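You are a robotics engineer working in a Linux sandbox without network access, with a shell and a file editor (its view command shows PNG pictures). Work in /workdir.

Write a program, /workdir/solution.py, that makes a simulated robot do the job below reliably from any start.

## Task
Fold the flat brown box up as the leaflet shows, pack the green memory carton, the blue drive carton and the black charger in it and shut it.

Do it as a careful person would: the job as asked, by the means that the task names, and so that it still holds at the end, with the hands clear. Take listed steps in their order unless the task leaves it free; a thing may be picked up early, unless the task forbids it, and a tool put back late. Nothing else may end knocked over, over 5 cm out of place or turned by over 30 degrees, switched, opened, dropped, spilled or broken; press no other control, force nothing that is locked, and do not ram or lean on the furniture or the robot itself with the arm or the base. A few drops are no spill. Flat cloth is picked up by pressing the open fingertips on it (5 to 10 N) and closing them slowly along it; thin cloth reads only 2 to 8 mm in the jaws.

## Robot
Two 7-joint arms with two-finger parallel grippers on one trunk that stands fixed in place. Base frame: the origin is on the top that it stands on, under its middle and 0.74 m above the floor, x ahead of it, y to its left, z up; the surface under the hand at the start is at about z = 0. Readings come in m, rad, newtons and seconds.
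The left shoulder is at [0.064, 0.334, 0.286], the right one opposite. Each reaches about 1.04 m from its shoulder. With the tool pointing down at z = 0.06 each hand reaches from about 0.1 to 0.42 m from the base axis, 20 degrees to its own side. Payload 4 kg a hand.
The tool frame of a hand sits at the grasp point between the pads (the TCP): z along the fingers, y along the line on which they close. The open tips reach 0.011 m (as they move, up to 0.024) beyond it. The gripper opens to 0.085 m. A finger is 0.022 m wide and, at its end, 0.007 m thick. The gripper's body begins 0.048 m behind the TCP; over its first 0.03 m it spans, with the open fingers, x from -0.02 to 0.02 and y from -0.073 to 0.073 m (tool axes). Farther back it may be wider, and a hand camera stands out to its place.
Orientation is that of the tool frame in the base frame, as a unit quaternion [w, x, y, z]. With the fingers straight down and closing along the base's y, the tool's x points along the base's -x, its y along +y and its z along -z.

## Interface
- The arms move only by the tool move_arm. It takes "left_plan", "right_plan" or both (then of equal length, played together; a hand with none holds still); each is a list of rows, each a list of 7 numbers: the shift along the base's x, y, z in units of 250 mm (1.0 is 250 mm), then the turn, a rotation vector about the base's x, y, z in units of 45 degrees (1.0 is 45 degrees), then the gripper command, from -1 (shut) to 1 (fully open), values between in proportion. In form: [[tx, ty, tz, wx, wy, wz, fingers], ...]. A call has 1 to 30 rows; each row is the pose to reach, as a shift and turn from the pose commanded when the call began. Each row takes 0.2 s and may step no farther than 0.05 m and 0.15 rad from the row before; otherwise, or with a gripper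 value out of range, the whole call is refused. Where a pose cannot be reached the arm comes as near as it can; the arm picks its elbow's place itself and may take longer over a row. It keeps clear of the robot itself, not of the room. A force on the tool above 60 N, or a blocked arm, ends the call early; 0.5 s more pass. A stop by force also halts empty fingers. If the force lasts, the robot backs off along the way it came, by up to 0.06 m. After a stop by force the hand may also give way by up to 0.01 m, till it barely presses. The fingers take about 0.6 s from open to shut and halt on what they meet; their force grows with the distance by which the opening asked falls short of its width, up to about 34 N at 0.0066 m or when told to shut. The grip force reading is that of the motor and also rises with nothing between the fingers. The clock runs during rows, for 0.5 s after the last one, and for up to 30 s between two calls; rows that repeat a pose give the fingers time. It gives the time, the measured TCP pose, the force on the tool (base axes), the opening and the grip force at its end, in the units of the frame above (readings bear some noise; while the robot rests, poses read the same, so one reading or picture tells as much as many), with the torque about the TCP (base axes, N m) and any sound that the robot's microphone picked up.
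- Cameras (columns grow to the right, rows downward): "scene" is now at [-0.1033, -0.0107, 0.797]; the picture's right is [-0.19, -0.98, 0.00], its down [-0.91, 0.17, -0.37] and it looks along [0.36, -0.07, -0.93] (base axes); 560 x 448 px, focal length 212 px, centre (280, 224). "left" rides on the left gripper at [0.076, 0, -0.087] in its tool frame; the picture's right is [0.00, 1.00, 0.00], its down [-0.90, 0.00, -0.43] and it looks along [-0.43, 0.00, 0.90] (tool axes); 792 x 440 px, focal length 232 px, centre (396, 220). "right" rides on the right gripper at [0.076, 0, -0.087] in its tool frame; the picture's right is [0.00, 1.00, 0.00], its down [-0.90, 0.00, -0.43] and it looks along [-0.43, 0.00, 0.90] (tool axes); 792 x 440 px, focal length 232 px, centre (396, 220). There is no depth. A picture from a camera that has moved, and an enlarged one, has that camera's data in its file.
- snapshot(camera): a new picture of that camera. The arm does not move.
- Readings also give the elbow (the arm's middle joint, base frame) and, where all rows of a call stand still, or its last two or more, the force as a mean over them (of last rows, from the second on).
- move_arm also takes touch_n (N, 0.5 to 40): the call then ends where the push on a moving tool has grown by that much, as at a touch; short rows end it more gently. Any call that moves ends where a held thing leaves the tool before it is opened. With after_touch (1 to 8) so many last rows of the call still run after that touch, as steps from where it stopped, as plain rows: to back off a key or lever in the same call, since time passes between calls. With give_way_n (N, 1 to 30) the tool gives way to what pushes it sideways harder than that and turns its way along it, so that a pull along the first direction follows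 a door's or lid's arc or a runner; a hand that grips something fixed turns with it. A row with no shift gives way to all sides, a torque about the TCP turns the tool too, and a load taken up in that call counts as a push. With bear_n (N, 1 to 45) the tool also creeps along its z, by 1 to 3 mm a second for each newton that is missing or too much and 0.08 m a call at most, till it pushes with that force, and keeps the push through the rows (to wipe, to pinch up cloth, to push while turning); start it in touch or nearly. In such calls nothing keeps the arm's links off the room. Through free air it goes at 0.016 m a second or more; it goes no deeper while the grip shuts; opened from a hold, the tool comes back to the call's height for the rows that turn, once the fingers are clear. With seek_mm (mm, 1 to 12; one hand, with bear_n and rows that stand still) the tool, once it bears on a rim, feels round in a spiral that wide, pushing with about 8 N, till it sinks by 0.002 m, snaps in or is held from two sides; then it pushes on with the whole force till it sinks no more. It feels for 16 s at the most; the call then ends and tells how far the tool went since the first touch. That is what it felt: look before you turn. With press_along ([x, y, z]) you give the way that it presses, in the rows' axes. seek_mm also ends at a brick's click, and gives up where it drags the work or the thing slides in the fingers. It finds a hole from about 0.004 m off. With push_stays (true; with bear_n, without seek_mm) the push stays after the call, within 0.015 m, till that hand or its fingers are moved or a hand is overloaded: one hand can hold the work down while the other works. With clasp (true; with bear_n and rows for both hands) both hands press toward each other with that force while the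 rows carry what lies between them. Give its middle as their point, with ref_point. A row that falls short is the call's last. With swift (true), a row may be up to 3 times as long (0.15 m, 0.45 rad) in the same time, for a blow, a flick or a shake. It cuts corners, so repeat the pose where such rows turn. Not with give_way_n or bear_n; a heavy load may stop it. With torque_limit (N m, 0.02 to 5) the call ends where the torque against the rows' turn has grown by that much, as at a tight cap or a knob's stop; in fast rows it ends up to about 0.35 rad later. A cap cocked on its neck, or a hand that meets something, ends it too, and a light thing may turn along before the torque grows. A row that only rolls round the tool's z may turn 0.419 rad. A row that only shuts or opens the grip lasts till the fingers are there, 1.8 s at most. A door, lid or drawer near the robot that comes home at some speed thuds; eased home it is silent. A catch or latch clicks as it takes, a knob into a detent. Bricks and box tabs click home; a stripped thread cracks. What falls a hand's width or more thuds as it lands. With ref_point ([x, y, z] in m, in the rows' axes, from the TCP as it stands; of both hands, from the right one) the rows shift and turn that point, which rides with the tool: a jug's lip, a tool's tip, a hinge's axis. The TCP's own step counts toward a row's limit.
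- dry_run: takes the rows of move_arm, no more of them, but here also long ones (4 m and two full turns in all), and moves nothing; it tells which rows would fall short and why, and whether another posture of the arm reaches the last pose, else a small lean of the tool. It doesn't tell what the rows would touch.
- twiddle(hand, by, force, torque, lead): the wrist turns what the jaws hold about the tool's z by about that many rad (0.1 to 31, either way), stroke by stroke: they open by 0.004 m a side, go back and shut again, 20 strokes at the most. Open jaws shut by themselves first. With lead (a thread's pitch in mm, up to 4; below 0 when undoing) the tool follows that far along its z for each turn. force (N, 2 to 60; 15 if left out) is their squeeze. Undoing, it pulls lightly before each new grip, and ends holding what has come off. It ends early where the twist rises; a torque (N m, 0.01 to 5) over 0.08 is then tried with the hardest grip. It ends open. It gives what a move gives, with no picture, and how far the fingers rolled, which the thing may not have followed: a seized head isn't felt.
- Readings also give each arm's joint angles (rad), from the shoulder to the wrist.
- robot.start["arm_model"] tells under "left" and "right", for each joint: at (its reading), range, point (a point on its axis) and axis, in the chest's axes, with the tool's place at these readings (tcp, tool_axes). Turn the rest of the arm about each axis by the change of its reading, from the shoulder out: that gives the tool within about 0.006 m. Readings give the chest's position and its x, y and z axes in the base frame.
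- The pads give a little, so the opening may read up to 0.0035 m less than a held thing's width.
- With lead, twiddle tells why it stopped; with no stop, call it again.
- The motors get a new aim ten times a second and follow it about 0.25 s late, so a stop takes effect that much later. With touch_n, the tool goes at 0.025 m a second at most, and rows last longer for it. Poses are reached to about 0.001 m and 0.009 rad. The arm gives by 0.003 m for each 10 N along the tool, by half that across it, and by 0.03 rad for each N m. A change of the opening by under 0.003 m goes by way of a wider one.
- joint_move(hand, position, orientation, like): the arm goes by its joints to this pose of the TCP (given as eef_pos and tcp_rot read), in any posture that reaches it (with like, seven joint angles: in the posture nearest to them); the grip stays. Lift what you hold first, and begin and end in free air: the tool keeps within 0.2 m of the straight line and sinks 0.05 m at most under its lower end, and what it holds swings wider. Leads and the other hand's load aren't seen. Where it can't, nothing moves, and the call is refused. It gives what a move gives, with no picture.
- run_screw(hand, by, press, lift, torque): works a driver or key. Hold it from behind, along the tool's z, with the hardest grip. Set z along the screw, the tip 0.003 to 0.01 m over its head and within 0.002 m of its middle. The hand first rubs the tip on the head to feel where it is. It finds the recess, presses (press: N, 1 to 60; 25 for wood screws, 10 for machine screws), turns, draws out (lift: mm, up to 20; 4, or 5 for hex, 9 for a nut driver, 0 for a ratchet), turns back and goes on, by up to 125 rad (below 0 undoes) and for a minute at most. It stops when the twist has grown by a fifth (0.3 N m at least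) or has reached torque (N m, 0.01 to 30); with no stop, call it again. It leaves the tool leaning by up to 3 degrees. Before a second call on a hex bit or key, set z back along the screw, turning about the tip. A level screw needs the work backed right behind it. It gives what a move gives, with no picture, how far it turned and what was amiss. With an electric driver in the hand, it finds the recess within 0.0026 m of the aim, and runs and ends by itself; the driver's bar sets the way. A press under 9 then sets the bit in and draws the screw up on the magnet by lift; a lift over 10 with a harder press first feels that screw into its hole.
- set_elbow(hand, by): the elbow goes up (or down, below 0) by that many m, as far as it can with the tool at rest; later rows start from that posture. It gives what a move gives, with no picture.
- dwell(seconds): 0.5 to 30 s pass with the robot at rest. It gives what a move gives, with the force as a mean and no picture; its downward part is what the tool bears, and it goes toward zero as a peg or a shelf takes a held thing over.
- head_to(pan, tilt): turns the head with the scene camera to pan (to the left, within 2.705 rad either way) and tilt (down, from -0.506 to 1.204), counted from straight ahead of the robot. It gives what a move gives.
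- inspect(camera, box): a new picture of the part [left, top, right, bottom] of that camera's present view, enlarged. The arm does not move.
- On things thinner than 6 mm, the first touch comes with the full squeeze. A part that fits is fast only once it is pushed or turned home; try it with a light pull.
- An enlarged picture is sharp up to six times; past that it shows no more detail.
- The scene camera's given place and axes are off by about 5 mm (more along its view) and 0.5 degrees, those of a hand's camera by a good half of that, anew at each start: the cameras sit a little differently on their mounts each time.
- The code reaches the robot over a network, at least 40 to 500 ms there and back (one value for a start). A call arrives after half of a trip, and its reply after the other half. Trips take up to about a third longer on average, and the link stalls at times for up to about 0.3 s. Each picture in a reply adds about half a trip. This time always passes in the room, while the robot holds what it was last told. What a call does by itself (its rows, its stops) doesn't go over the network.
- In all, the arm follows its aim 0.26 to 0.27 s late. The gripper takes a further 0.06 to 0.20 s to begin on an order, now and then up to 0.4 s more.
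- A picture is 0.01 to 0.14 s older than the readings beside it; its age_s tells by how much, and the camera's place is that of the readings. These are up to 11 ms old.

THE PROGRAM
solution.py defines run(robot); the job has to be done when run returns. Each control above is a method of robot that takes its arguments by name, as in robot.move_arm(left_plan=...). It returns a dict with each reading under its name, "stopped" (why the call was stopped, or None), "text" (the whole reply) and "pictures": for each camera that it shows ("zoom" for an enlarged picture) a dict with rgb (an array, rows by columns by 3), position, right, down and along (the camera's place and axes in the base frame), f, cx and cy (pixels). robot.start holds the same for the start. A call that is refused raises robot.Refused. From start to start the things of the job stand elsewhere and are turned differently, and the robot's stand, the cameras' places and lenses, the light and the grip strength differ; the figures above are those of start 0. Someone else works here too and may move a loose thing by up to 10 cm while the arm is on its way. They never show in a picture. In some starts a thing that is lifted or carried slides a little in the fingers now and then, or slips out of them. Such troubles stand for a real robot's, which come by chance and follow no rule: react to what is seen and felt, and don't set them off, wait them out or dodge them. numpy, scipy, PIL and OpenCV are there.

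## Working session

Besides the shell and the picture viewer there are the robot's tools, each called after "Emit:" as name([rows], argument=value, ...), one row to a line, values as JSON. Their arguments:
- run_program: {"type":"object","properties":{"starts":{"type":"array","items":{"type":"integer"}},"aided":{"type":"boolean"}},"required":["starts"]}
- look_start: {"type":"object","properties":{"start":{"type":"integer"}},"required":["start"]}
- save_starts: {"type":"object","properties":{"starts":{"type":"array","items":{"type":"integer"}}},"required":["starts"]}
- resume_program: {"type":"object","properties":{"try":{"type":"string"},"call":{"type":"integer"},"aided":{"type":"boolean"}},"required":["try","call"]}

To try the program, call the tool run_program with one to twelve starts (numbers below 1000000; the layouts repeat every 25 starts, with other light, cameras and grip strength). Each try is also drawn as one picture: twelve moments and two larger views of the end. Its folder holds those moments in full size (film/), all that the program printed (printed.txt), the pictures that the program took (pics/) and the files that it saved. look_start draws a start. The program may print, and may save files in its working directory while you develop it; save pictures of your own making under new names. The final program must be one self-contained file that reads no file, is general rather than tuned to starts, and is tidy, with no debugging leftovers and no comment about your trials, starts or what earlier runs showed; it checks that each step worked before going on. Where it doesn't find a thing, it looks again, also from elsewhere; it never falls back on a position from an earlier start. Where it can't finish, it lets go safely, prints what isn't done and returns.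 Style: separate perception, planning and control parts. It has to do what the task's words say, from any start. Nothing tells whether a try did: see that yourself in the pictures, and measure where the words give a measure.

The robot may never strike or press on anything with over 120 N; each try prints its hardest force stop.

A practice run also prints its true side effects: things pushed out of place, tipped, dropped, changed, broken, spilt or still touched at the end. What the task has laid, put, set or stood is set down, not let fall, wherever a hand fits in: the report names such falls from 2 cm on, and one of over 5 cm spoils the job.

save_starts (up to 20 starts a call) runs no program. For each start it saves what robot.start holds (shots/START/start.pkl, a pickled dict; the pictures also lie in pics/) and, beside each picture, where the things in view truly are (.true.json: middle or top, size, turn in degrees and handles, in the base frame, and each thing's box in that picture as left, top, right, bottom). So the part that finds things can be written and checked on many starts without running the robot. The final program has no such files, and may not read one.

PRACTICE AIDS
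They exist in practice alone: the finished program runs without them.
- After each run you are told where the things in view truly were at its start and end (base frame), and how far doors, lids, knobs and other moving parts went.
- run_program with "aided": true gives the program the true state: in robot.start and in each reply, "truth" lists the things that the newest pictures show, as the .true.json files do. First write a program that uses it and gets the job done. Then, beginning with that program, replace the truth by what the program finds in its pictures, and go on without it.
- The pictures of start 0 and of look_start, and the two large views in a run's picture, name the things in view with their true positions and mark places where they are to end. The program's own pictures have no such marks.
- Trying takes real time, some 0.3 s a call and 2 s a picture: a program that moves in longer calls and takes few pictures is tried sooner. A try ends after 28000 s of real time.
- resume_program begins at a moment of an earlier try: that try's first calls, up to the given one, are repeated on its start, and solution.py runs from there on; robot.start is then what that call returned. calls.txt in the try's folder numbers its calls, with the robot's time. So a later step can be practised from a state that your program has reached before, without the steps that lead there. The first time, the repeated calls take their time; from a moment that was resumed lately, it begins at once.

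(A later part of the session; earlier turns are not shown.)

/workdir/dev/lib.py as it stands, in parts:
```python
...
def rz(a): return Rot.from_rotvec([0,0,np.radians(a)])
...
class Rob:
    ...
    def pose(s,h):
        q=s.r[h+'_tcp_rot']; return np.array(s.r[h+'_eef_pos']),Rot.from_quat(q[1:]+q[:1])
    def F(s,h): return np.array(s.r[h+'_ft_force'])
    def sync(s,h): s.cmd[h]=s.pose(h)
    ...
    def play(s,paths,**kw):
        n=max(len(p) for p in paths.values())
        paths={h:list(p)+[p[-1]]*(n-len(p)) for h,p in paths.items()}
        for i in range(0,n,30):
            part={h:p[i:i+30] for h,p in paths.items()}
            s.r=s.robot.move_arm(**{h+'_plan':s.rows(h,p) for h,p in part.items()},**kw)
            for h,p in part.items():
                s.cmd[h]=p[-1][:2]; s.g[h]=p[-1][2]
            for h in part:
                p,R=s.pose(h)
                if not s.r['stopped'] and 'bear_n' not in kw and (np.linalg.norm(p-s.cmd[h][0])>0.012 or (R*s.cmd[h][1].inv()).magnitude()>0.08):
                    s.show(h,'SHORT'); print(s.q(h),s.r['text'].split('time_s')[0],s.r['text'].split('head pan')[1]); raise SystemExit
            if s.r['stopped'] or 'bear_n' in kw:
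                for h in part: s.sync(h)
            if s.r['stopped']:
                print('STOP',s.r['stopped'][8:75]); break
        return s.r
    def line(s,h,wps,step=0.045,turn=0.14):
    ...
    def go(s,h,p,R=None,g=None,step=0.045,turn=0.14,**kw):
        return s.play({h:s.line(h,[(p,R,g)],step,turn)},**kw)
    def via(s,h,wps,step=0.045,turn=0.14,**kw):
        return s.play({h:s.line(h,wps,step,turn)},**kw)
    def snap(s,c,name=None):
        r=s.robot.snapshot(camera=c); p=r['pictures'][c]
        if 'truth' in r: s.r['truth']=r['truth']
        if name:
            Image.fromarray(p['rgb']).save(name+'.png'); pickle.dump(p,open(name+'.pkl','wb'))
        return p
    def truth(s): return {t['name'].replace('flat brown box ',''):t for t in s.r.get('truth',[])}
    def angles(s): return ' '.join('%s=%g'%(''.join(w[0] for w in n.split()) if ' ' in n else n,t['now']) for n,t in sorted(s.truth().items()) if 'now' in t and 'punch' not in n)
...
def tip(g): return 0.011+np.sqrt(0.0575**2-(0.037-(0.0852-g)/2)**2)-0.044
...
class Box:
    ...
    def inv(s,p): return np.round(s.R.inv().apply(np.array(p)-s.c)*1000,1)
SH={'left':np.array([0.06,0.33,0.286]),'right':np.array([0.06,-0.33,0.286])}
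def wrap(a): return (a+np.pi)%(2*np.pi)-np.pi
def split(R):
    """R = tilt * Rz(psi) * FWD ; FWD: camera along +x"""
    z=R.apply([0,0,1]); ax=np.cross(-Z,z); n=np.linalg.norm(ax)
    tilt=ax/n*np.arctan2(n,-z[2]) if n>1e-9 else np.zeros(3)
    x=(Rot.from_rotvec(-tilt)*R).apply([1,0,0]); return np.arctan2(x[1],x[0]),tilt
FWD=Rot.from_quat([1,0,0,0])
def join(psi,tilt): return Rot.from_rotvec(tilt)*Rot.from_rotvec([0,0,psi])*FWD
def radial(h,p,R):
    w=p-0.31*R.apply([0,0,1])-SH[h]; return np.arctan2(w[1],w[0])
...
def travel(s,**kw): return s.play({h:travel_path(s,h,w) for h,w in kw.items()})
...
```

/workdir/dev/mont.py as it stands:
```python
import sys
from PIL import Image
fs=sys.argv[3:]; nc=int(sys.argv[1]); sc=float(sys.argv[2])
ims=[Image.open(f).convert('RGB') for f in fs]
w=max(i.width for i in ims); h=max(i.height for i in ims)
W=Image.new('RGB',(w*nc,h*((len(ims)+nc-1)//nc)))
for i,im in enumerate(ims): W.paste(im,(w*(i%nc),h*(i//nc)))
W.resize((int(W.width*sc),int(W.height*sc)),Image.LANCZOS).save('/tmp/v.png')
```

View /tmp/v.png

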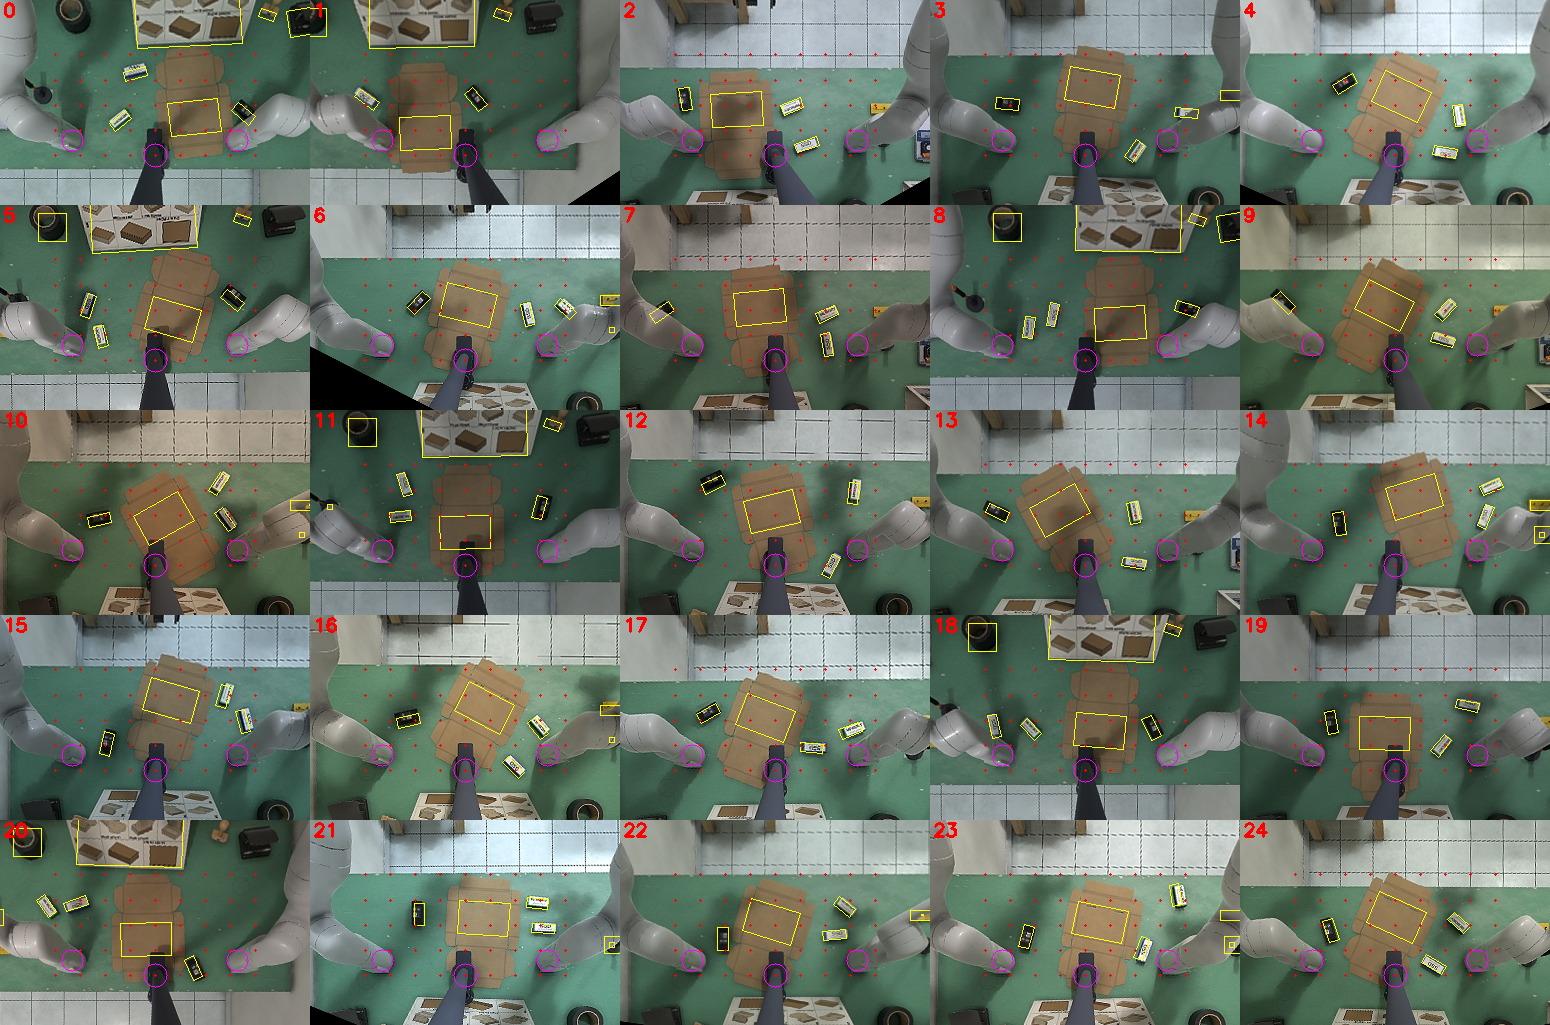

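```bash
cd /workdir
cat > dev/ops.py <<'E'
from lib import *
# hand as boxes in tool frame (mm)
def hand_boxes(g):
    w=g*500; t=tip(g)*1000
    return np.array([[-11,11,-13-w,13+w,-12,t],[-20,20,-min(46+w,73),min(46+w,73),-40,-12],[-20,20,-66-w/6,66+w/6,-78,-40],[-38,38,-38,38,-135,-48],
      [-57,0,-30,30,-127,-80],[0,100,-25,25,-122,-83],[0,85,-45,45,-170,-135],[-45,45,-45,45,-350,-135]])/1000
def hand_pts(g):
    return np.concatenate([np.stack(np.meshgrid(*[np.linspace(b[2*i],b[2*i+1],max(2,int((b[2*i+1]-b[2*i])/0.02)+2)) for i in range(3)]),-1).reshape(-1,3) for b in hand_boxes(g)])
def hand_dist(pose,P):
    p,R,g=pose; q=R.inv().apply(P-p); B=hand_boxes((g+1)/2*0.0852)
    d=np.maximum(B[None,:,0::2]-q[:,None],q[:,None]-B[None,:,1::2])
    return (np.linalg.norm(np.maximum(d,0),axis=2)+np.minimum(d.max(2),0)).min()
def clearance(a,b): return hand_dist(a,b[1].apply(hand_pts((b[2]+1)/2*0.0852))+b[0])
class Pose:
    def __init__(s,x,y,yaw): s.c=np.array([x,y,0.]); s.yaw=yaw; s.R=rz(yaw)
    P=Box.P; V=Box.V; inv=Box.inv
def leanR(psi,ax,ay=0):
    """camera azimuth psi (deg); top of the tool leans ax deg to +x, ay deg to +y"""
    return join(np.radians(psi),np.radians([-ay,ax,0]))
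def wrist_ok(h,p,R): return np.linalg.norm(p-0.31*R.apply([0,0,1])-SH[h])
def tipat(P,R,g=0):
    """TCP such that the tip centre is over P and its lowest corner at P's height"""
    M=R.as_matrix(); low=0.011*abs(M[2,0])+(0.0065+g/2)*abs(M[2,1])
    return np.array(P)-M[:,2]*tip(g)+Z*low
def need_lean(h,pts,psi=0,ay=0,r=0.26):
    for ax in range(0,50,2):
        R=leanR(psi,ax,ay)
        if all(wrist_ok(h,tipat(P+Z*dz,R),R)>r for P in pts for dz in(0,-0.0)): return ax
    return 99
SPOTS=[(s*x,y) for s in(1,-1) for x,y in((90,55),(90,-55),(90,88),(90,-90),(85,125),(85,222),(124,-90),(124,85),(124,45),(124,-45),(112,185),(85,-145),(72,252))]
def between(A,B,t):
    d=(B.yaw-A.yaw); m=A.P(0,53,0)*(1-t)+B.P(0,53,0)*t; yaw=A.yaw+d*t
    c=m-rz(yaw).apply([0,0.053,0]); return Pose(c[0],c[1],yaw)
def stroke(b,A,B,spots=SPOTS,depth=2.5):
    way=[between(A,B,t) for t in np.linspace(0,1,9)]
    tr={s:np.array([w.P(*s,3) for w in way]) for s in spots}
    def cost(h,T):
        sg=1 if h=='left' else -1
        if T[:,0].max()>0.335 or T[:,0].min()<0.07 or np.hypot(T[:,0],T[:,1]).min()<0.14 or np.hypot(T[:,0]-.06,abs(T[:,1])-.33).min()<0.15: return 9
        return np.hypot(T[:,0]-0.22,T[:,1]-sg*0.12).max()
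    best=min(((cost('left',tr[l])+cost('right',tr[r])+(9 if (tr[l][:,1]-tr[r][:,1]).min()<0.11 or np.linalg.norm(tr[l][0]-tr[r][0])<0.16 else 0),l,r) for l in spots for r in spots))
    T={'left':tr[best[1]],'right':tr[best[2]]}
    R={h:leanR(0,need_lean(h,T[h],0,ay),ay) for h,ay in(('left',8),('right',-8))}
    P={h:[(tipat(p-Z*depth/1000,R[h]),R[h],-1) for p in T[h]] for h in T}
    print('stroke',np.round(best[0],2),best[1:],'clear',round(min(clearance(l,r) for l,r in zip(P['left'],P['right'])),3))
    b.travel(**{h:[(P[h][0][0]+Z*0.065,R[h],-1)] for h in T})
    b.play({h:b.line(h,[(P[h][0][0]+Z*0.008,)])+[(P[h][0][0]+Z*z,R[h],-1) for z in(0.004,0.002,0,0)] for h in T})
    print(' F',b.F('left'),b.F('right'),end=' ')
    b.play({h:P[h] for h in T}); print(b.F('left'),b.F('right'))
    b.play({h:b.line(h,[(P[h][-1][0]+Z*0.065,)]) for h in T})
def where(b):
    t=b.truth()['flat brown box']; return Pose(*t['centre'][:2],t['yaw'])
def tell(b,tag=''):
    t=b.truth()['flat brown box']; print(tag,t['centre'],t['yaw'],t['tilt'],b.angles())
E
cat > solution.py <<'E'
import sys; sys.path.insert(0,'/workdir/dev')
from ops import *
def run(robot):
    b=Rob(robot); A=where(b); G=Pose(0.235,0,90)
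    b.travel(left=[([0.33,0.2,0.25],FWD,-1)],right=[([0.33,-0.2,0.25],FWD,-1)])
    for i in range(7):
        A=where(b); d=(G.yaw-A.yaw+180)%360-180; A.yaw=G.yaw-d
        if abs(d)<3 and np.linalg.norm(A.c-G.c)<0.008: break
        n=int(abs(d)/46)+1; B=between(A,G,1/n)
        print('aim',B.c,B.yaw); stroke(b,A,B); t=b.truth()['flat brown box']; print(t['centre'],t['yaw'])
    b.snap('scene'); tell(b)
E
```

```text
(no output)
```

Emit:
run_program(starts=[11], aided=true)

```text
start 11: the program ran to its end; ended at 59 s after 30 calls; force stops 0; side effects: none; picture: runs/019_start11/film.png
truly, at the start (base frame, m): flat brown box middle [0.129, -0.001, 0.002], turned -89.0 degrees; green memory carton middle [0.195, 0.257, 0.009], turned 5.0 degrees; flat brown box inside top [0.13, -0.001, 0.003], turned -89.0 degrees; blue drive carton middle [0.322, 0.243, 0.009], turned 108.0 degrees; black charger middle [0.229, -0.298, 0.012], turned -104.0 degrees; leaflet middle [0.531, -0.038, 0.133], turned -89.0 degrees; flat brown box left lid wing middle [0.304, 0.114, 0.002], turned to 0.0 degrees (shut 90.0, open 0.0); flat brown box right lid wing middle [0.306, -0.114, 0.002], turned to 0.0 degrees (shut 90.0, open 0.0); flat brown box lid flap middle [0.382, 0.001, 0.002], turned to 0.0 degrees (shut 90.0, open 0.0); duct tape middle [0.53, 0.41, 0.024], turned -90.0 degrees; flat brown box lid middle [0.302, 0.0, 0.002], turned to -0.0 degrees (shut 90.0, open 0.0); flat brown box left back ear middle [0.216, 0.123, 0.002], turned to 0.0 degrees (shut 90.0, open 0.0); rubber stamp middle [0.56, -0.35, 0.039], turned -110.0 degrees; flat brown box right back ear middle [0.219, -0.125, 0.002], turned to 0.0 degrees (shut 90.0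, open 0.0); small screwdriver middle [0.231, 0.539, 0.076], turned -90.0 degrees; flat brown box back wall middle [0.218, -0.001, 0.002], turned to -0.0 degrees (shut 90.0, open 0.0)
truly, at the end (base frame, m): flat brown box middle [0.215, -0.034, 0.002], turned 53.0 degrees; green memory carton middle [0.17, 0.274, 0.009], turned -22.0 degrees; flat brown box inside top [0.214, -0.033, 0.003], turned 53.0 degrees; blue drive carton middle [0.322, 0.243, 0.009], turned 108.0 degrees; black charger middle [0.229, -0.298, 0.012], turned -104.0 degrees; flat brown box right back ear middle [0.22, 0.118, 0.002], turned to 0.0 degrees (shut 90.0, open 0.0); flat brown box left front ear middle [0.213, -0.188, 0.002], turned to 0.1 degrees (shut 90.0, open 0.0); flat brown box front wall middle [0.286, -0.088, 0.002], turned to 0.0 degrees (shut 90.0, open 0.0); flat brown box right lid wing middle [0.145, 0.163, 0.002], turned to 0.8 degrees (shut 90.0, open 0.0); flat brown box wall top middle [0.307, -0.104, 0.002], turned to -0.1 degrees (shut 90.0, open 0.0); flat brown box inner wall middle [0.327, -0.119, 0.002], turned to 0.3 degrees (shut 90.0, open 0.0); flat brown box left side middle [0.14, -0.133, 0.002], turned to 0.3 degrees (shut 90.0, open 0.0); flat brown box right side middle [0.291, 0.065, 0.002], turned to -0.0 degrees (shut 90.0, open 0.0); flat brown box back wall middle [0.145, 0.02, 0.002], turned to 0.0 degrees (shut 90.0, open 0.0); flat brown box lid middle [0.078, 0.071, 0.002], turned to -0.0 degrees (shut 90.0, open 0.0); flat brown box left back ear middle [0.07, -0.079, 0.002], turned to 0.2 degrees (shut 90.0, open 0.0)
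truly, parts that move: flat brown box left lid wing turns from 90 (shut) to 0 (open) degrees: 0 at the start, 0 to 0.1 on the way, 0 at the end; flat brown box right lid wing turns from 90 (shut) to 0 (open) degrees: 0 at the start, 0 to 0.8 on the way, 0.8 at the end; flat brown box lid flap turns from 90 (shut) to 0 (open) degrees: 0 at the start, 0 to 0.3 on the way, 0.3 at the end; flat brown box lid turns from 90 (shut) to 0 (open) degrees: -0 at the start, -0 to 0.2 on the way, -0 at the end; flat brown box left back ear turns from 90 (shut) to 0 (open) degrees: 0 at the start, 0 to 0.2 on the way, 0.2 at the end; flat brown box right back ear turns from 90 (shut) to 0 (open) degrees: 0 at the start, 0 to 0.5 on the way, 0 at the end; flat brown box back wall turns from 90 (shut) to 0 (open) degrees: -0 at the start, -0 to -0 on the way, 0 at the end; flat brown box right side turns from 90 (shut) to 0 (open) degrees: 0 at the start, -0.1 to 0.3 on the way, -0 at the end
aim [ 0.145 -0.038  0.   ] -44.25
stroke 0.1 ((-85, 125), (124, 45)) clear 0.104
 F [-0.6 -0.8  3.6] [-0.5  0.5  4. ] [ 1.3 -0.8  2.8] [-1.8 -1.9  4.6]
[0.135, -0.025, 0.002] -63.0
aim [ 0.16   -0.0488  0.    ] -24.75
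stroke 0.16 ((-85, 222), (124, -45)) clear 0.219
 F [-0.1 -0.4  3.7] [-1.3  1.9  6.3] [ 0.9 -0.8  3.6] [1.2 0.7 0.8]
[0.133, -0.04, 0.002] -44.0
aim [ 0.1745 -0.0542  0.    ] 0.6666666666666643
stroke 0.21 ((-85, 222), (90, -55)) clear 0.192
 F [ 0.9 -1.7  4.6] [ 1.1 -0.1  3.7] [ 2.4 -0.2  3.4] [-2.4 -1.4  5.2]
[0.149, -0.056, 0.002] -18.0
aim [ 0.1873 -0.0541  0.    ] 18.0
stroke 0.16 ((85, 222), (90, -90)) clear 0.192
 F [-0.6  0.7  3.3] [-0.5  0.   5.3] [ 1.7 -0.9  3.5] [-0.1 -1.7  4.9]
[0.164, -0.056, 0.002] 4.0
aim [ 0.2099 -0.0377  0.    ] 47.0
stroke 0.19 ((85, 125), (-90, -55)) clear 0.11
 F [-0.7 -0.6  3.9] [ 1.2 -1.3  3.6] [ 2.3 -1.3  4.3] [-2.3 -0.9  4.6]
[0.186, -0.054, 0.002] 23.0
aim [ 0.2178 -0.0319  0.    ] 56.5
stroke 0.16 ((90, 88), (-90, -90)) clear 0.125
 F [-0.3 -0.8  4.3] [0.7 0.5 4.3] [ 2.5 -0.5  3.6] [-2.4 -1.   4.8]
[0.202, -0.044, 0.002] 38.0
aim [ 0.2233 -0.0244  0.    ] 64.0
stroke 0.09 ((124, 85), (-90, -55)) clear 0.134
 F [-0.3 -0.2  3.7] [-0.1  0.   5. ] [1.  1.3 4.1] [-3.5 -0.7  6.3]
[0.215, -0.034, 0.002] 53.0
 [0.215, -0.034, 0.002] 53.0 0 bw=0 fw=0 iw=0.3 lbe=0.2 lfe=0.1 ls=0.3 lid=-0 rbe=0 rlw=0.8 rs=-0 wt=-0.1
```

```bash
cd /workdir; python - <<'E'
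s=open('dev/ops.py').read()
s=s.replace("def stroke(b,A,B,spots=SPOTS,depth=2.5):\n    way=[between(A,B,t) for t in np.linspace(0,1,9)]","def stroke(b,A,B,spots=SPOTS,depth=2.5,n=9):\n    way=[between(A,B,t) for t in np.linspace(0,1,n)]")
s=s.replace("for l,r in zip(P['left'],P['right'])),3))","for l,r in list(zip(P['left'],P['right']))[::8]),3))")
open('dev/ops.py','w').write(s)
E
cat > solution.py <<'E'
import sys; sys.path.insert(0,'/workdir/dev')
from ops import *
def run(robot):
    b=Rob(robot)
    b.travel(left=[([0.33,0.2,0.25],FWD,-1)],right=[([0.33,-0.2,0.25],FWD,-1)])
    sg=1
    for depth,n,sp in ((2.5,9,0),(2.5,30,0),(6,9,0),(6,30,0),(2.5,9,1),(6,30,1),(1.5,30,1)):
        A=where(b); B=Pose(0.22,0,90+sg*15); sg=-sg
        stroke(b,A,B,[(124,0),(-124,0)] if sp==0 else [(138,55),(-138,-55)],depth,n); t=b.truth()['flat brown box']; print(depth,n,sp,'from',A.c,A.yaw,'aim',B.yaw,t['centre'],t['yaw'])
E
```

```text
(no output)
```

Emit:
run_program(starts=[19], aided=true)

```text
start 19: the program ran to its end; ended at 73 s after 29 calls; force stops 0; side effects: none; picture: runs/020_start19/film.png
truly, at the start (base frame, m): flat brown box middle [0.146, 0.041, 0.002], turned 89.0 degrees; green memory carton middle [0.097, -0.185, 0.009], turned 50.0 degrees; flat brown box inside top [0.145, 0.041, 0.003], turned 89.0 degrees; blue drive carton middle [0.257, -0.29, 0.009], turned 169.0 degrees; black charger middle [0.191, 0.255, 0.012], turned -80.0 degrees; flat brown box inner wall middle [0.287, 0.039, 0.002], turned to 0.0 degrees (shut 90.0, open 0.0); flat brown box wall top middle [0.261, 0.039, 0.002], turned to -0.0 degrees (shut 90.0, open 0.0); flat brown box right front ear middle [0.24, 0.164, 0.002], turned to -0.0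 degrees (shut 90.0, open 0.0); flat brown box front wall middle [0.236, 0.04, 0.002], turned to -0.0 degrees (shut 90.0, open 0.0); flat brown box left front ear middle [0.236, -0.084, 0.002], turned to -0.0 degrees (shut 90.0, open 0.0); flat brown box right side middle [0.148, 0.165, 0.002], turned to 0.0 degrees (shut 90.0, open 0.0); flat brown box left side middle [0.144, -0.083, 0.002], turned to 0.0 degrees (shut 90.0, open 0.0)
truly, at the end (base frame, m): flat brown box middle [0.225, 0.001, 0.002], turned 94.0 degrees; green memory carton middle [0.101, -0.193, 0.009], turned 47.0 degrees; flat brown box inside top [0.224, 0.001, 0.003], turned 94.0 degrees; blue drive carton middle [0.257, -0.29, 0.009], turned 169.0 degrees; black charger middle [0.191, 0.255, 0.012], turned -80.0 degrees; flat brown box left front ear middle [0.326, -0.116, 0.002], turned to 0.0 degrees (shut 90.0, open 0.0); flat brown box right back ear middle [0.128, 0.118, 0.002], turned to -0.0 degrees (shut 90.0, open 0.0); flat brown box left side middle [0.235, -0.123, 0.002], turned to -0.0 degrees (shut 90.0, open 0.0); flat brown box right side middle [0.216, 0.125, 0.002], turned to -0.0 degrees (shut 90.0, open 0.0); flat brown box right lid wing middle [0.041, 0.101, 0.002], turned to 0.0 degrees (shut 90.0, open 0.0); flat brown box back wall middle [0.136, -0.006, 0.002], turned to -0.0 degrees (shut 90.0, open 0.0); flat brown box front wall middle [0.314, 0.008, 0.002], turned to 0.1 degrees (shut 90.0, open 0.0); flat brown box wall top middle [0.34, 0.01, 0.002], turned to -0.0 degrees (shut 90.0, open 0.0); flat brown box inner wall middle [0.365, 0.012, 0.002], turned to -0.0 degrees (shut 90.0, open 0.0); flat brown box lid middle [0.053, -0.012, 0.002], turned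 to 0.0 degrees (shut 90.0, open 0.0); flat brown box left back ear middle [0.146, -0.129, 0.002], turned to 0.4 degrees (shut 90.0, open 0.0)
truly, parts that move: flat brown box inner wall turns from 90 (shut) to 0 (open) degrees: 0 at the start, 0 to 0 on the way, -0 at the end; flat brown box wall top turns from 90 (shut) to 0 (open) degrees: -0 at the start, -0 to -0 on the way, -0 at the end; flat brown box right front ear turns from 90 (shut) to 0 (open) degrees: -0 at the start, -0 to 0.3 on the way, 0.3 at the end; flat brown box front wall turns from 90 (shut) to 0 (open) degrees: -0 at the start, -0 to 0.1 on the way, 0.1 at the end; flat brown box left front ear turns from 90 (shut) to 0 (open) degrees: -0 at the start, -0 to 0.6 on the way, 0 at the end; flat brown box right side turns from 90 (shut) to 0 (open) degrees: 0 at the start, -0.1 to 0 on the way, -0 at the end; flat brown box left side turns from 90 (shut) to 0 (open) degrees: 0 at the start, -0.1 to 0 on the way, -0 at the end; flat brown box right back ear turns from 90 (shut) to 0 (open) degrees: 0 at the start, 0 to 0.3 on the way, -0 at the end
stroke 0.17 ((124, 0), (-124, 0)) clear 0.128
 F [-1.4 -1.   1.7] [0.7 1.6 5.2] [-1.1  1.6  4.3] [-3.5  0.3  6.4]
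2.5 9 0 from [0.146 0.041 0.   ] 89.0 aim 105 [0.19, 0.008, 0.002] 97.0
stroke 0.08 ((124, 0), (-124, 0)) clear 0.131
 F [-1.3  0.   3.9] [-0.1  0.   3.4] [-1.7  0.7  4.5] [ 1.4 -1.1  6.4]
2.5 30 0 from [0.19  0.008 0.   ] 97.0 aim 75 [0.202, 0.007, 0.002] 86.0
stroke 0.06 ((124, 0), (-124, 0)) clear 0.129
 F [-2.1 -1.1 16.4] [-2.9  1.  16.7] [ 6.3  2.2 12.2] [-7.5 -0.4 21.1]
6 9 0 from [0.202 0.007 0.   ] 86.0 aim 105 [0.212, -0.002, 0.002] 97.0
stroke 0.06 ((124, 0), (-124, 0)) clear 0.131
 F [-1.2  0.6 13. ] [ 0.1 -0.7 13.1] [-7.   3.2 17.3] [ 5.9 -2.7 11.7]
6 30 0 from [ 0.212 -0.002  0.   ] 97.0 aim 75 [0.215, 0.005, 0.002] 83.0
stroke 0.18 ((138, 55), (-138, -55)) clear 0.162
 F [ 0.6 -0.5  1.1] [-2.4  2.4  7.5] [1.9 1.6 6. ] [-2.8 -0.6  6.7]
2.5 9 1 from [0.215 0.005 0.   ] 83.0 aim 105 [0.218, -0.003, 0.002] 97.0
stroke 0.14 ((138, 55), (-138, -55)) clear 0.17
 F [ 1.2 -0.2 14.4] [-1.6 -0.8 14.7] [-5.6 -0.6 13.5] [ 6.7  0.  11. ]
6 30 1 from [ 0.218 -0.003  0.   ] 97.0 aim 75 [0.22, 0.003, 0.002] 78.0
stroke 0.18 ((138, 55), (-138, -55)) clear 0.167
 F [-0.1  0.2  0.8] [0.2 0.3 1.3] [0.1 0.  1.2] [-0.1 -1.6  3.2]
1.5 30 1 from [0.22  0.003 0.   ] 78.0 aim 105 [0.225, 0.001, 0.002] 94.0
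```

```bash
cd /workdir
cat >> dev/ops.py <<'E'
OTHER={'left':'right','right':'left'}
def azim(v): return np.degrees(np.arctan2(v[1],v[0]))
def tilted(R,toward,deg):
    """lean the top of the tool toward a horizontal direction"""
    return Rot.from_rotvec(np.cross(Z,toward)*np.radians(deg))*R
def upright(cam): return rz(azim(cam))*FWD
def hold(b,h,P,R,n=35,up=0.07):
    p=tipat(P,R); b.travel(**{h:[(p+Z*up,R,-1)]}); b.go(h,p+Z*0.005); b.go(h,p-Z*0.004,step=0.002,touch_n=3)
    z=b.pose(h)[0][2]-p[2]
    b.go(h,None,bear_n=n,push_stays=True,press_along=[0,0,-1]); return z
def lift(b,h,dz=0.07): b.go(h,b.cmd[h][0]+Z*dz)
def ang(b,n): return b.truth()[n]['now']
def side_wall(b,B,s,h,lean=8,top=140,wait=10,y=0):
    name=('left','right')[s>0]+' side'; out=B.V(s,0); fw=B.V(0,1)*np.sign(B.V(0,1)[0])
    R=tilted(upright(out),fw,lean)
    def at(x,z): return tipat(B.P(s*(x+11),y,z),R)
    def arc(a,r): return at(101.5+r*np.cos(np.radians(a)),r*np.sin(np.radians(a))-0.5)
    b.travel(**{h:[(at(154,70),R,-1)]}); b.via(h,[(at(154,6),)]); b.go(h,at(154,-0.6),step=0.003)
    b.go(h,at(137.5,-0.5),step=0.004); print('push',B.R.inv().apply(b.F(h)).round(1),end=' ')
    b.play({h:[(arc(a,36),R,-1) for a in (2,4,7,10,14,18,22,26,30,35,40)]}); print(ang(b,name),end=' ')
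    b.play({h:[(arc(a,34),R,-1) for a in np.linspace(45,top,14)]}); print(ang(b,name),B.R.inv().apply(b.F(h)).round(1),end=' ')
    for w in wait:
        b.r=b.robot.dwell(seconds=w); print(ang(b,name),B.R.inv().apply(b.F(h)).round(1),end=' ')
    b.play({h:[(arc(a,34),R,-1) for a in np.linspace(top,55,8)]}); lift(b,h); print('rest',ang(b,name))
def ear(b,B,s,f,h,R,side=78,top=150,wait=3,r=38,zt=16):
    """f=-1 front, +1 back"""
    name=('left','right')[s>0]+(' front',' back')[f>0]+' ear'
    hx=101.5+(zt+8)/np.tan(np.radians(side)); hy=-63.3 if f<0 else 62.5
    M=(B.R.inv()*R).as_matrix()
    def at(a,z=zt):
        a=np.radians(a); d=np.array([-s*np.sin(a),f*np.cos(a),0]); n=np.array([s*np.cos(a),f*np.sin(a),0])
        w=1.5+11*abs(n@M[:,0])+12*abs(n@M[:,1])
        q=np.array([s*hx,hy,z])+d*r+n*w; return tipat(B.P(*q),R)
    b.travel(**{h:[(at(-14,75),R,-1)]}); b.go(h,at(-14))
    b.play({h:[(at(a),R,-1) for a in np.linspace(-10,top,18)]}); print(name,ang(b,name),ang(b,name.split()[0]+' side'),B.R.inv().apply(b.F(h)).round(1),end=' ')
    b.r=b.robot.dwell(seconds=wait)
    b.play({h:[(at(a),R,-1) for a in np.linspace(top,65,8)]}); lift(b,h,0.06); print('rest',ang(b,name),ang(b,name.split()[0]+' side'))
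E
cat > solution.py <<'E'
import sys; sys.path.insert(0,'/workdir/dev')
from ops import *
def run(robot):
    b=Rob(robot); B=where(b)
    b.travel(left=[([0.33,0.2,0.25],FWD,-1)],right=[([0.33,-0.2,0.25],FWD,-1)]); b.snap('scene')
    for s,h,wait in ((1,'left',(10,)),(-1,'right',(10,20,30))):
        o=OTHER[h]; B=where(b)
        print('z',hold(b,o,B.P(-s*60,0,3),tilted(upright(B.V(0,-1)),B.V(-s,0),8)))
        side_wall(b,B,s,h,wait=wait,lean=10); lift(b,o,0.09); b.snap('scene'); tell(b)
    for s,h,wait in ((1,'left',3),(-1,'right',10)):
        o=OTHER[h]; B=where(b)
        b.go(h,B.P(s*140,0,130))
        hold(b,o,B.P(-s*45,0,3),tilted(upright(B.V(0,-1)),B.V(-s,0),10),20)
        for f in (-1,1): ear(b,B,s,f,h,tilted(upright(B.V(s,0)),[1,0,0],0 if f<0 else 20),wait=wait)
        lift(b,o,0.09); tell(b)
    b.snap('left'); b.snap('scene')
E
```

```text
(no output)
```

Emit:
run_program(starts=[21], aided=true)

```text
start 21: the program ran to its end; ended at 14 s after 4 calls; force stops 0; side effects: none; picture: runs/021_start21/film.png
truly, at the start (base frame, m): flat brown box middle [0.226, -0.075, 0.002], turned 86.0 degrees; green memory carton middle [0.286, -0.289, 0.009], turned 174.0 degrees; flat brown box inside top [0.224, -0.075, 0.003], turned 86.0 degrees; blue drive carton middle [0.186, -0.314, 0.009], turned 177.0 degrees; black charger middle [0.243, 0.182, 0.012], turned -90.0 degrees; flat brown box left front ear middle [0.309, -0.205, 0.002], turned to -0.0 degrees (shut 90.0, open 0.0); flat brown box inner wall middle [0.366, -0.085, 0.002], turned to 0.0 degrees (shut 90.0, open 0.0); small screwdriver middle [0.12, -0.589, 0.076], turned 90.0 degrees; flat brown box wall top middle [0.341, -0.083, 0.002], turned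 to -0.0 degrees (shut 90.0, open 0.0); flat brown box front wall middle [0.315, -0.081, 0.002], turned to -0.0 degrees (shut 90.0, open 0.0); flat brown box right front ear middle [0.326, 0.042, 0.002], turned to -0.0 degrees (shut 90.0, open 0.0); flat brown box left side middle [0.217, -0.199, 0.002], turned to 0.0 degrees (shut 90.0, open 0.0); screwdriver stand middle [0.12, -0.59, 0.023], turned 90.0 degrees
truly, at the end (base frame, m): flat brown box middle [0.226, -0.075, 0.002], turned 86.0 degrees; green memory carton middle [0.286, -0.289, 0.009], turned 174.0 degrees; flat brown box inside top [0.224, -0.075, 0.003], turned 86.0 degrees; blue drive carton middle [0.186, -0.314, 0.009], turned 177.0 degrees; black charger middle [0.243, 0.182, 0.012], turned -90.0 degrees; flat brown box left side middle [0.217, -0.199, 0.002], turned to 0.0 degrees (shut 90.0, open 0.0); flat brown box left back ear middle [0.129, -0.192, 0.002], turned to 0.0 degrees (shut 90.0, open 0.0); flat brown box back wall middle [0.137, -0.069, 0.002], turned to -0.0 degrees (shut 90.0, open 0.0); flat brown box front wall middle [0.315, -0.081, 0.002], turned to -0.0 degrees (shut 90.0, open 0.0); flat brown box left front ear middle [0.309, -0.205, 0.002], turned to -0.0 degrees (shut 90.0, open 0.0); flat brown box wall top middle [0.341, -0.083, 0.002], turned to -0.0 degrees (shut 90.0, open 0.0); flat brown box inner wall middle [0.366, -0.085, 0.002], turned to 0.0 degrees (shut 90.0, open 0.0); flat brown box left lid wing middle [0.042, -0.176, 0.002], turned to 0.0 degrees (shut 90.0, open 0.0); flat brown box lid middle [0.053, -0.063, 0.002], turned to -0.0 degrees (shut 90.0, open 0.0); flat brown box right side middle [0.235, 0.049, 0.002], turned to 0.0 degrees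 (shut 90.0, open 0.0); flat brown box right back ear middle [0.146, 0.055, 0.002], turned to 0.0 degrees (shut 90.0, open 0.0)
truly, parts that move: flat brown box left front ear turns from 90 (shut) to 0 (open) degrees: -0 at the start, -0 to -0 on the way, -0 at the end; flat brown box inner wall turns from 90 (shut) to 0 (open) degrees: 0 at the start, 0 to 0 on the way, 0 at the end; flat brown box wall top turns from 90 (shut) to 0 (open) degrees: -0 at the start, -0 to -0 on the way, -0 at the end; flat brown box front wall turns from 90 (shut) to 0 (open) degrees: -0 at the start, -0 to -0 on the way, -0 at the end; flat brown box right front ear turns from 90 (shut) to 0 (open) degrees: -0 at the start, -0 to -0 on the way, -0 at the end; flat brown box left side turns from 90 (shut) to 0 (open) degrees: 0 at the start, 0 to 0 on the way, 0 at the end; flat brown box right side turns from 90 (shut) to 0 (open) degrees: 0 at the start, 0 to 0 on the way, 0 at the end; flat brown box left back ear turns from 90 (shut) to 0 (open) degrees: 0 at the start, 0 to 0 on the way, 0 at the end
SHORT right [ 0.2214 -0.1375  0.0624] err [-0.2  0.7 29.5] [-0.2  0.1  0.3] F [0.3 0.2 0. ] gap 0.0002 30.6
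[-0.12  1.04 -1.5   2.53  1.41  1.01 -2.45]  , tilt: [-0.384, 1.192]
```

```bash
cd /workdir; cat >> dev/ops.py <<'E'
def balls(g):
    w=(g+1)/2*42.6
    b=[(0,s*(w+3),13,12) for s in(1,-1)]+[(0,s*(w+4),-4,13) for s in(1,-1)]+[(0,s*(w*0.8+16),-27,22) for s in(1,-1)]+[(0,s*(40+w/6),-56,26) for s in(1,-1)]
    b+=[(0,0,-75,40),(0,0,-110,42),(-32,0,-103,29),(55,0,-102,26),(80,0,-102,25),(52,18,-152,34),(52,-18,-152,34)]+[(0,0,-z,47) for z in(160,205,250,295,335)]
    return np.array(b)/1000
def body(poses):
    out=[]
    for p,R,g in poses:
        b=balls(g); b[:,:3]=R.apply(b[:,:3])+p; out.append(b)
    return np.concatenate(out)
FIXED=np.array([(0,0,z,0.052) for z in(0.0,0.04)]+[(x,0,z,0.032) for x in(0.02,0.048) for z in(0.05,0.08)]+[(0,0,z,0.035) for z in np.arange(0.1,0.5,0.04)]+[(0.06,s*0.333,z,0.05) for s in(1,-1) for z in np.arange(0,0.33,0.04)])
def gapof(a,c): return (np.linalg.norm(a[:,None,:3]-c[None,:,:3],axis=2)-a[:,None,3]-c[None,:,3]).min()
def margin(h,poses,obst=None,verbose=False):
    w=min(wrist_ok(h,p,R) for p,R,g in poses)-0.245
    roll=max(abs(wrap(split(R)[0]-radial(h,p,R))) for p,R,g in poses)
    me=body(poses); m=[w,(2.9-roll)*0.05,gapof(me,FIXED),1 if obst is None else gapof(me,obst)]
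    return np.round(m,3) if verbose else min(m)
def choose(h,options,obst=None,cap=0.025):
    """options: (penalty, key, poses)"""
    best=max(options,key=lambda o:min(margin(h,o[2],obst),cap)-o[0])
    m=margin(h,best[2],obst,True)
    if m.min()<0.012: print('  tight',h,best[1],m)
    return best[1]
def holder(h,pts,obst):
    opts=[]
    for k,P in enumerate(pts):
        for psi in (0,-90,90):
            for ax in (0,10,20,30):
                for ay in (-20,-10,0,10,20):
                    R=leanR(psi,ax,ay); opts.append((np.hypot(ax,ay)*0.0002+k*0.001,(k,psi,ax,ay),[(tipat(P,R),R,-1),(tipat(P,R)+Z*0.07,R,-1)]))
    k,psi,ax,ay=choose(h,opts,obst); return pts[k],leanR(psi,ax,ay)
def run_side(b,B,s,h,wait,top=140):
    o=OTHER[h]; out=B.V(s,0); fw=B.V(0,1)*np.sign(B.V(0,1)[0])
    def poses(l):
        R=tilted(upright(out),fw,l); return [(tipat(B.P(s*x,0,z),R),R,-1) for x,z in((165,0),(165,70),(120,35),(85,24))]
    l=choose(h,[(l*0.0003,l,poses(l)) for l in range(0,36,4)])
    P,R=holder(o,[B.P(-s*x,0,3) for x in(55,40,25)],body(poses(l)))
    print('z',round(hold(b,o,P,R),4),'lean',l,end=' '); side_wall(b,B,s,h,lean=l,wait=wait,top=top); lift(b,o,0.09)
def run_ears(b,B,s,h,wait,top=150):
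    o=OTHER[h]; Rs={}; ob=[]
    for f in(-1,1):
        def poses(R): return [(tipat(B.P(s*x,f*y,z),R),R,-1) for x,y,z in((130,100,16),(130,100,75),(100,105,16),(65,65,16),(72,25,16))]
        k=choose(h,[(np.hypot(ax,ay)*0.0003,(ax,ay),poses(leanR(azim(B.V(s,0)),ax,ay))) for ax in range(0,31,5) for ay in(-10,0,10)])
        Rs[f]=leanR(azim(B.V(s,0)),*k); ob+=poses(Rs[f]); print(k,end=' ')
    b.travel(**{h:[(ob[1][0]+Z*0.02,Rs[-1],-1)]})
    P,R=holder(o,[B.P(-s*x,0,3) for x in(45,30)],body(ob)); hold(b,o,P,R,20)
    for f in(-1,1): ear(b,B,s,f,h,Rs[f],wait=wait,top=top)
    lift(b,o,0.09)
E
cat > solution.py <<'E'
import sys; sys.path.insert(0,'/workdir/dev')
from ops import *
def run(robot):
    b=Rob(robot); B=where(b)
    b.travel(left=[([0.33,0.2,0.25],FWD,-1)],right=[([0.33,-0.2,0.25],FWD,-1)]); b.snap('scene')
    for s,h,wait in ((1,'left',(10,)),(-1,'right',(10,20,30))):
        run_side(b,where(b),s,h,wait); b.travel(**{h:[([0.33,s*0.2,0.2],FWD)]}); b.snap('scene'); tell(b)
    for s,h,wait in ((1,'left',3),(-1,'right',10)):
        run_ears(b,where(b),s,h,wait); b.travel(**{h:[([0.33,s*0.2,0.2],FWD)]}); tell(b)
    b.snap('left'); b.snap('scene')
E
```

```text
(no output)
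```

Emit:
run_program(starts=[7], aided=true)

```text
start 7: the program ran to its end; ended at 40 s after 16 calls; force stops 0; side effects: none; picture: runs/022_start7/film.png
truly, at the start (base frame, m): flat brown box middle [0.209, 0.06, 0.002], turned 96.0 degrees; green memory carton middle [0.183, -0.207, 0.009], turned -156.0 degrees; flat brown box inside top [0.207, 0.06, 0.003], turned 96.0 degrees; blue drive carton middle [0.061, -0.209, 0.009], turned -80.0 degrees; black charger middle [0.19, 0.451, 0.012], turned -146.0 degrees; flat brown box left front ear middle [0.313, -0.053, 0.002], turned to -0.0 degrees (shut 90.0, open 0.0); flat brown box inner wall middle [0.349, 0.075, 0.002], turned to -0.0 degrees (shut 90.0, open 0.0); flat brown box wall top middle [0.324, 0.072, 0.002], turned to -0.0 degrees (shut 90.0, open 0.0); flat brown box left side middle [0.222, -0.063, 0.002], turned to 0.0 degrees (shut 90.0, open 0.0); flat brown box front wall middle [0.298, 0.07, 0.002], turned to -0.0 degrees (shut 90.0, open 0.0); flat brown box right front ear middle [0.287, 0.193, 0.002], turned to -0.0 degrees (shut 90.0, open 0.0)
truly, at the end (base frame, m): flat brown box middle [0.209, 0.059, 0.002], turned 96.0 degrees; green memory carton middle [0.183, -0.207, 0.009], turned -156.0 degrees; flat brown box inside top [0.207, 0.059, 0.003], turned 96.0 degrees; blue drive carton middle [0.061, -0.209, 0.009], turned -80.0 degrees; black charger middle [0.19, 0.451, 0.012], turned -146.0 degrees; flat brown box right side middle [0.197, 0.164, 0.024], turned to 81.6 degrees (shut 90.0, open 0.0); flat brown box left side middle [0.223, -0.064, 0.002], turned to 0.1 degrees (shut 90.0, open 0.0); flat brown box right front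 ear middle [0.289, 0.174, 0.024], turned to -0.8 degrees (shut 90.0, open 0.0); flat brown box right back ear middle [0.109, 0.154, 0.024], turned to -0.8 degrees (shut 90.0, open 0.0); flat brown box front wall middle [0.298, 0.069, 0.002], turned to 0.0 degrees (shut 90.0, open 0.0); flat brown box back wall middle [0.12, 0.05, 0.002], turned to 0.0 degrees (shut 90.0, open 0.0); flat brown box left back ear middle [0.135, -0.073, 0.002], turned to 0.1 degrees (shut 90.0, open 0.0); flat brown box left front ear middle [0.314, -0.054, 0.002], turned to 0.0 degrees (shut 90.0, open 0.0); flat brown box wall top middle [0.324, 0.072, 0.002], turned to -0.0 degrees (shut 90.0, open 0.0); flat brown box inner wall middle [0.349, 0.075, 0.002], turned to -0.0 degrees (shut 90.0, open 0.0); flat brown box lid middle [0.037, 0.04, 0.002], turned to -0.0 degrees (shut 90.0, open 0.0)
truly, parts that move: flat brown box left front ear turns from 90 (shut) to 0 (open) degrees: -0 at the start, -0 to -0 on the way, 0 at the end; flat brown box inner wall turns from 90 (shut) to 0 (open) degrees: -0 at the start, -0 to -0 on the way, -0 at the end; flat brown box wall top turns from 90 (shut) to 0 (open) degrees: -0 at the start, -0 to -0 on the way, -0 at the end; flat brown box left side turns from 90 (shut) to 0 (open) degrees: 0 at the start, 0 to 0.1 on the way, 0.1 at the end; flat brown box front wall turns from 90 (shut) to 0 (open) degrees: -0 at the start, -0 to -0 on the way, 0 at the end; flat brown box right front ear turns from 90 (shut) to 0 (open) degrees: -0 at the start, -6.5 to -0 on the way, -0.8 at the end; flat brown box right side turns from 90 (shut) to 0 (open) degrees: 0 at the start, 0 to 137.6 on the way, 81.6 at the end; flat brown box right back ear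 turns from 90 (shut) to 0 (open) degrees: 0 at the start, -6.5 to 0.1 on the way, -0.8 at the end
STOP in row 5 (right hand): the force on the tool changed by as much as 
z -0.0005 lean 24 push [23.1 -3.1  5.5] 35.1 136.4 [3.3 0.7 6.5] 137.6 [2.4 0.3 6.5] rest 81.6
SHORT right [0.2164 0.0043 0.1028] err [  1.1  -0.6 -13.6] [ 0.1 -0.1 -0. ] F [-0.7 -0.5  0.5] gap 0.0 22.5
[ 0.88  0.48 -0.34  2.05  0.25  0.65 -1.38]  , tilt: [0.154, 1.201]
```

```bash
cd /workdir; cat runs/022_start7/calls.txt | tail -5 | cut -c1-400; python dev/mont.py 2 1.3 runs/022_start7/film/09* runs/022_start7/film/11*
```

```text
12 25.1 s move_arm
13 35.6 s dwell
14 37.8 s move_arm
15 38.8 s move_arm
16 40.0 s move_arm
```

View /tmp/v.png

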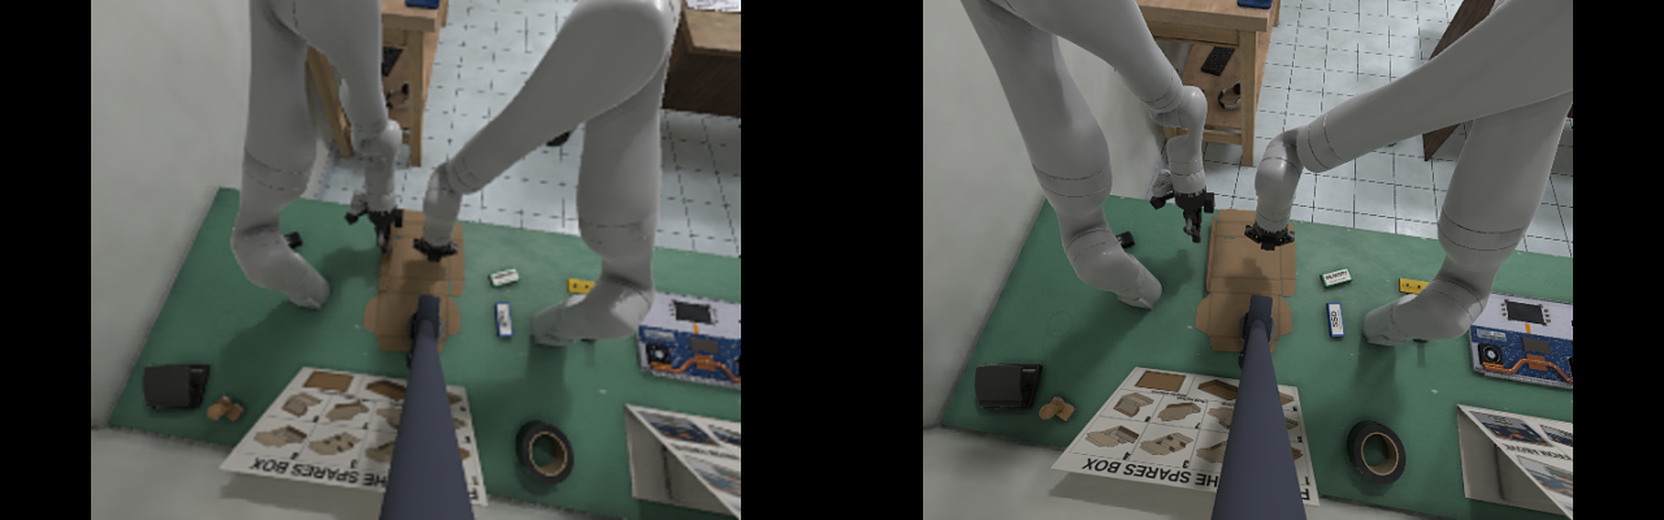

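```bash
cd /workdir; python - <<'E'
s=open('dev/ops.py').read()
s=s.replace("def lift(b,h,dz=0.07): b.go(h,b.cmd[h][0]+Z*dz)","def lift(b,h,dz=0.07): b.go(h,b.cmd[h][0]+Z*dz)\ndef unhold(b,h,dz=0.1): b.loose=True; lift(b,h,dz); b.loose=False; b.sync(h)")
s=s.replace("lift(b,o,0.09)","unhold(b,o)")
s=s.replace("b.via(h,[(at(154,6),)]); b.go(h,at(154,-0.6),step=0.003)","b.via(h,[(at(154,6),)]); b.sync(h); b.go(h,at(154,-0.6),R,step=0.003)")
open('dev/ops.py','w').write(s)
s=open('dev/lib.py').read()
s=s.replace("if not s.r['stopped'] and 'bear_n' not in kw and","if not s.r['stopped'] and 'bear_n' not in kw and not getattr(s,'loose',0) and")
s=s.replace("print('STOP',s.r['stopped'][8:75]); break","\n                if 'touch_n' not in kw: print('STOP',s.r['stopped'][8:110])\n                break")
open('dev/lib.py','w').write(s)
E
```

```text
(no output)
```

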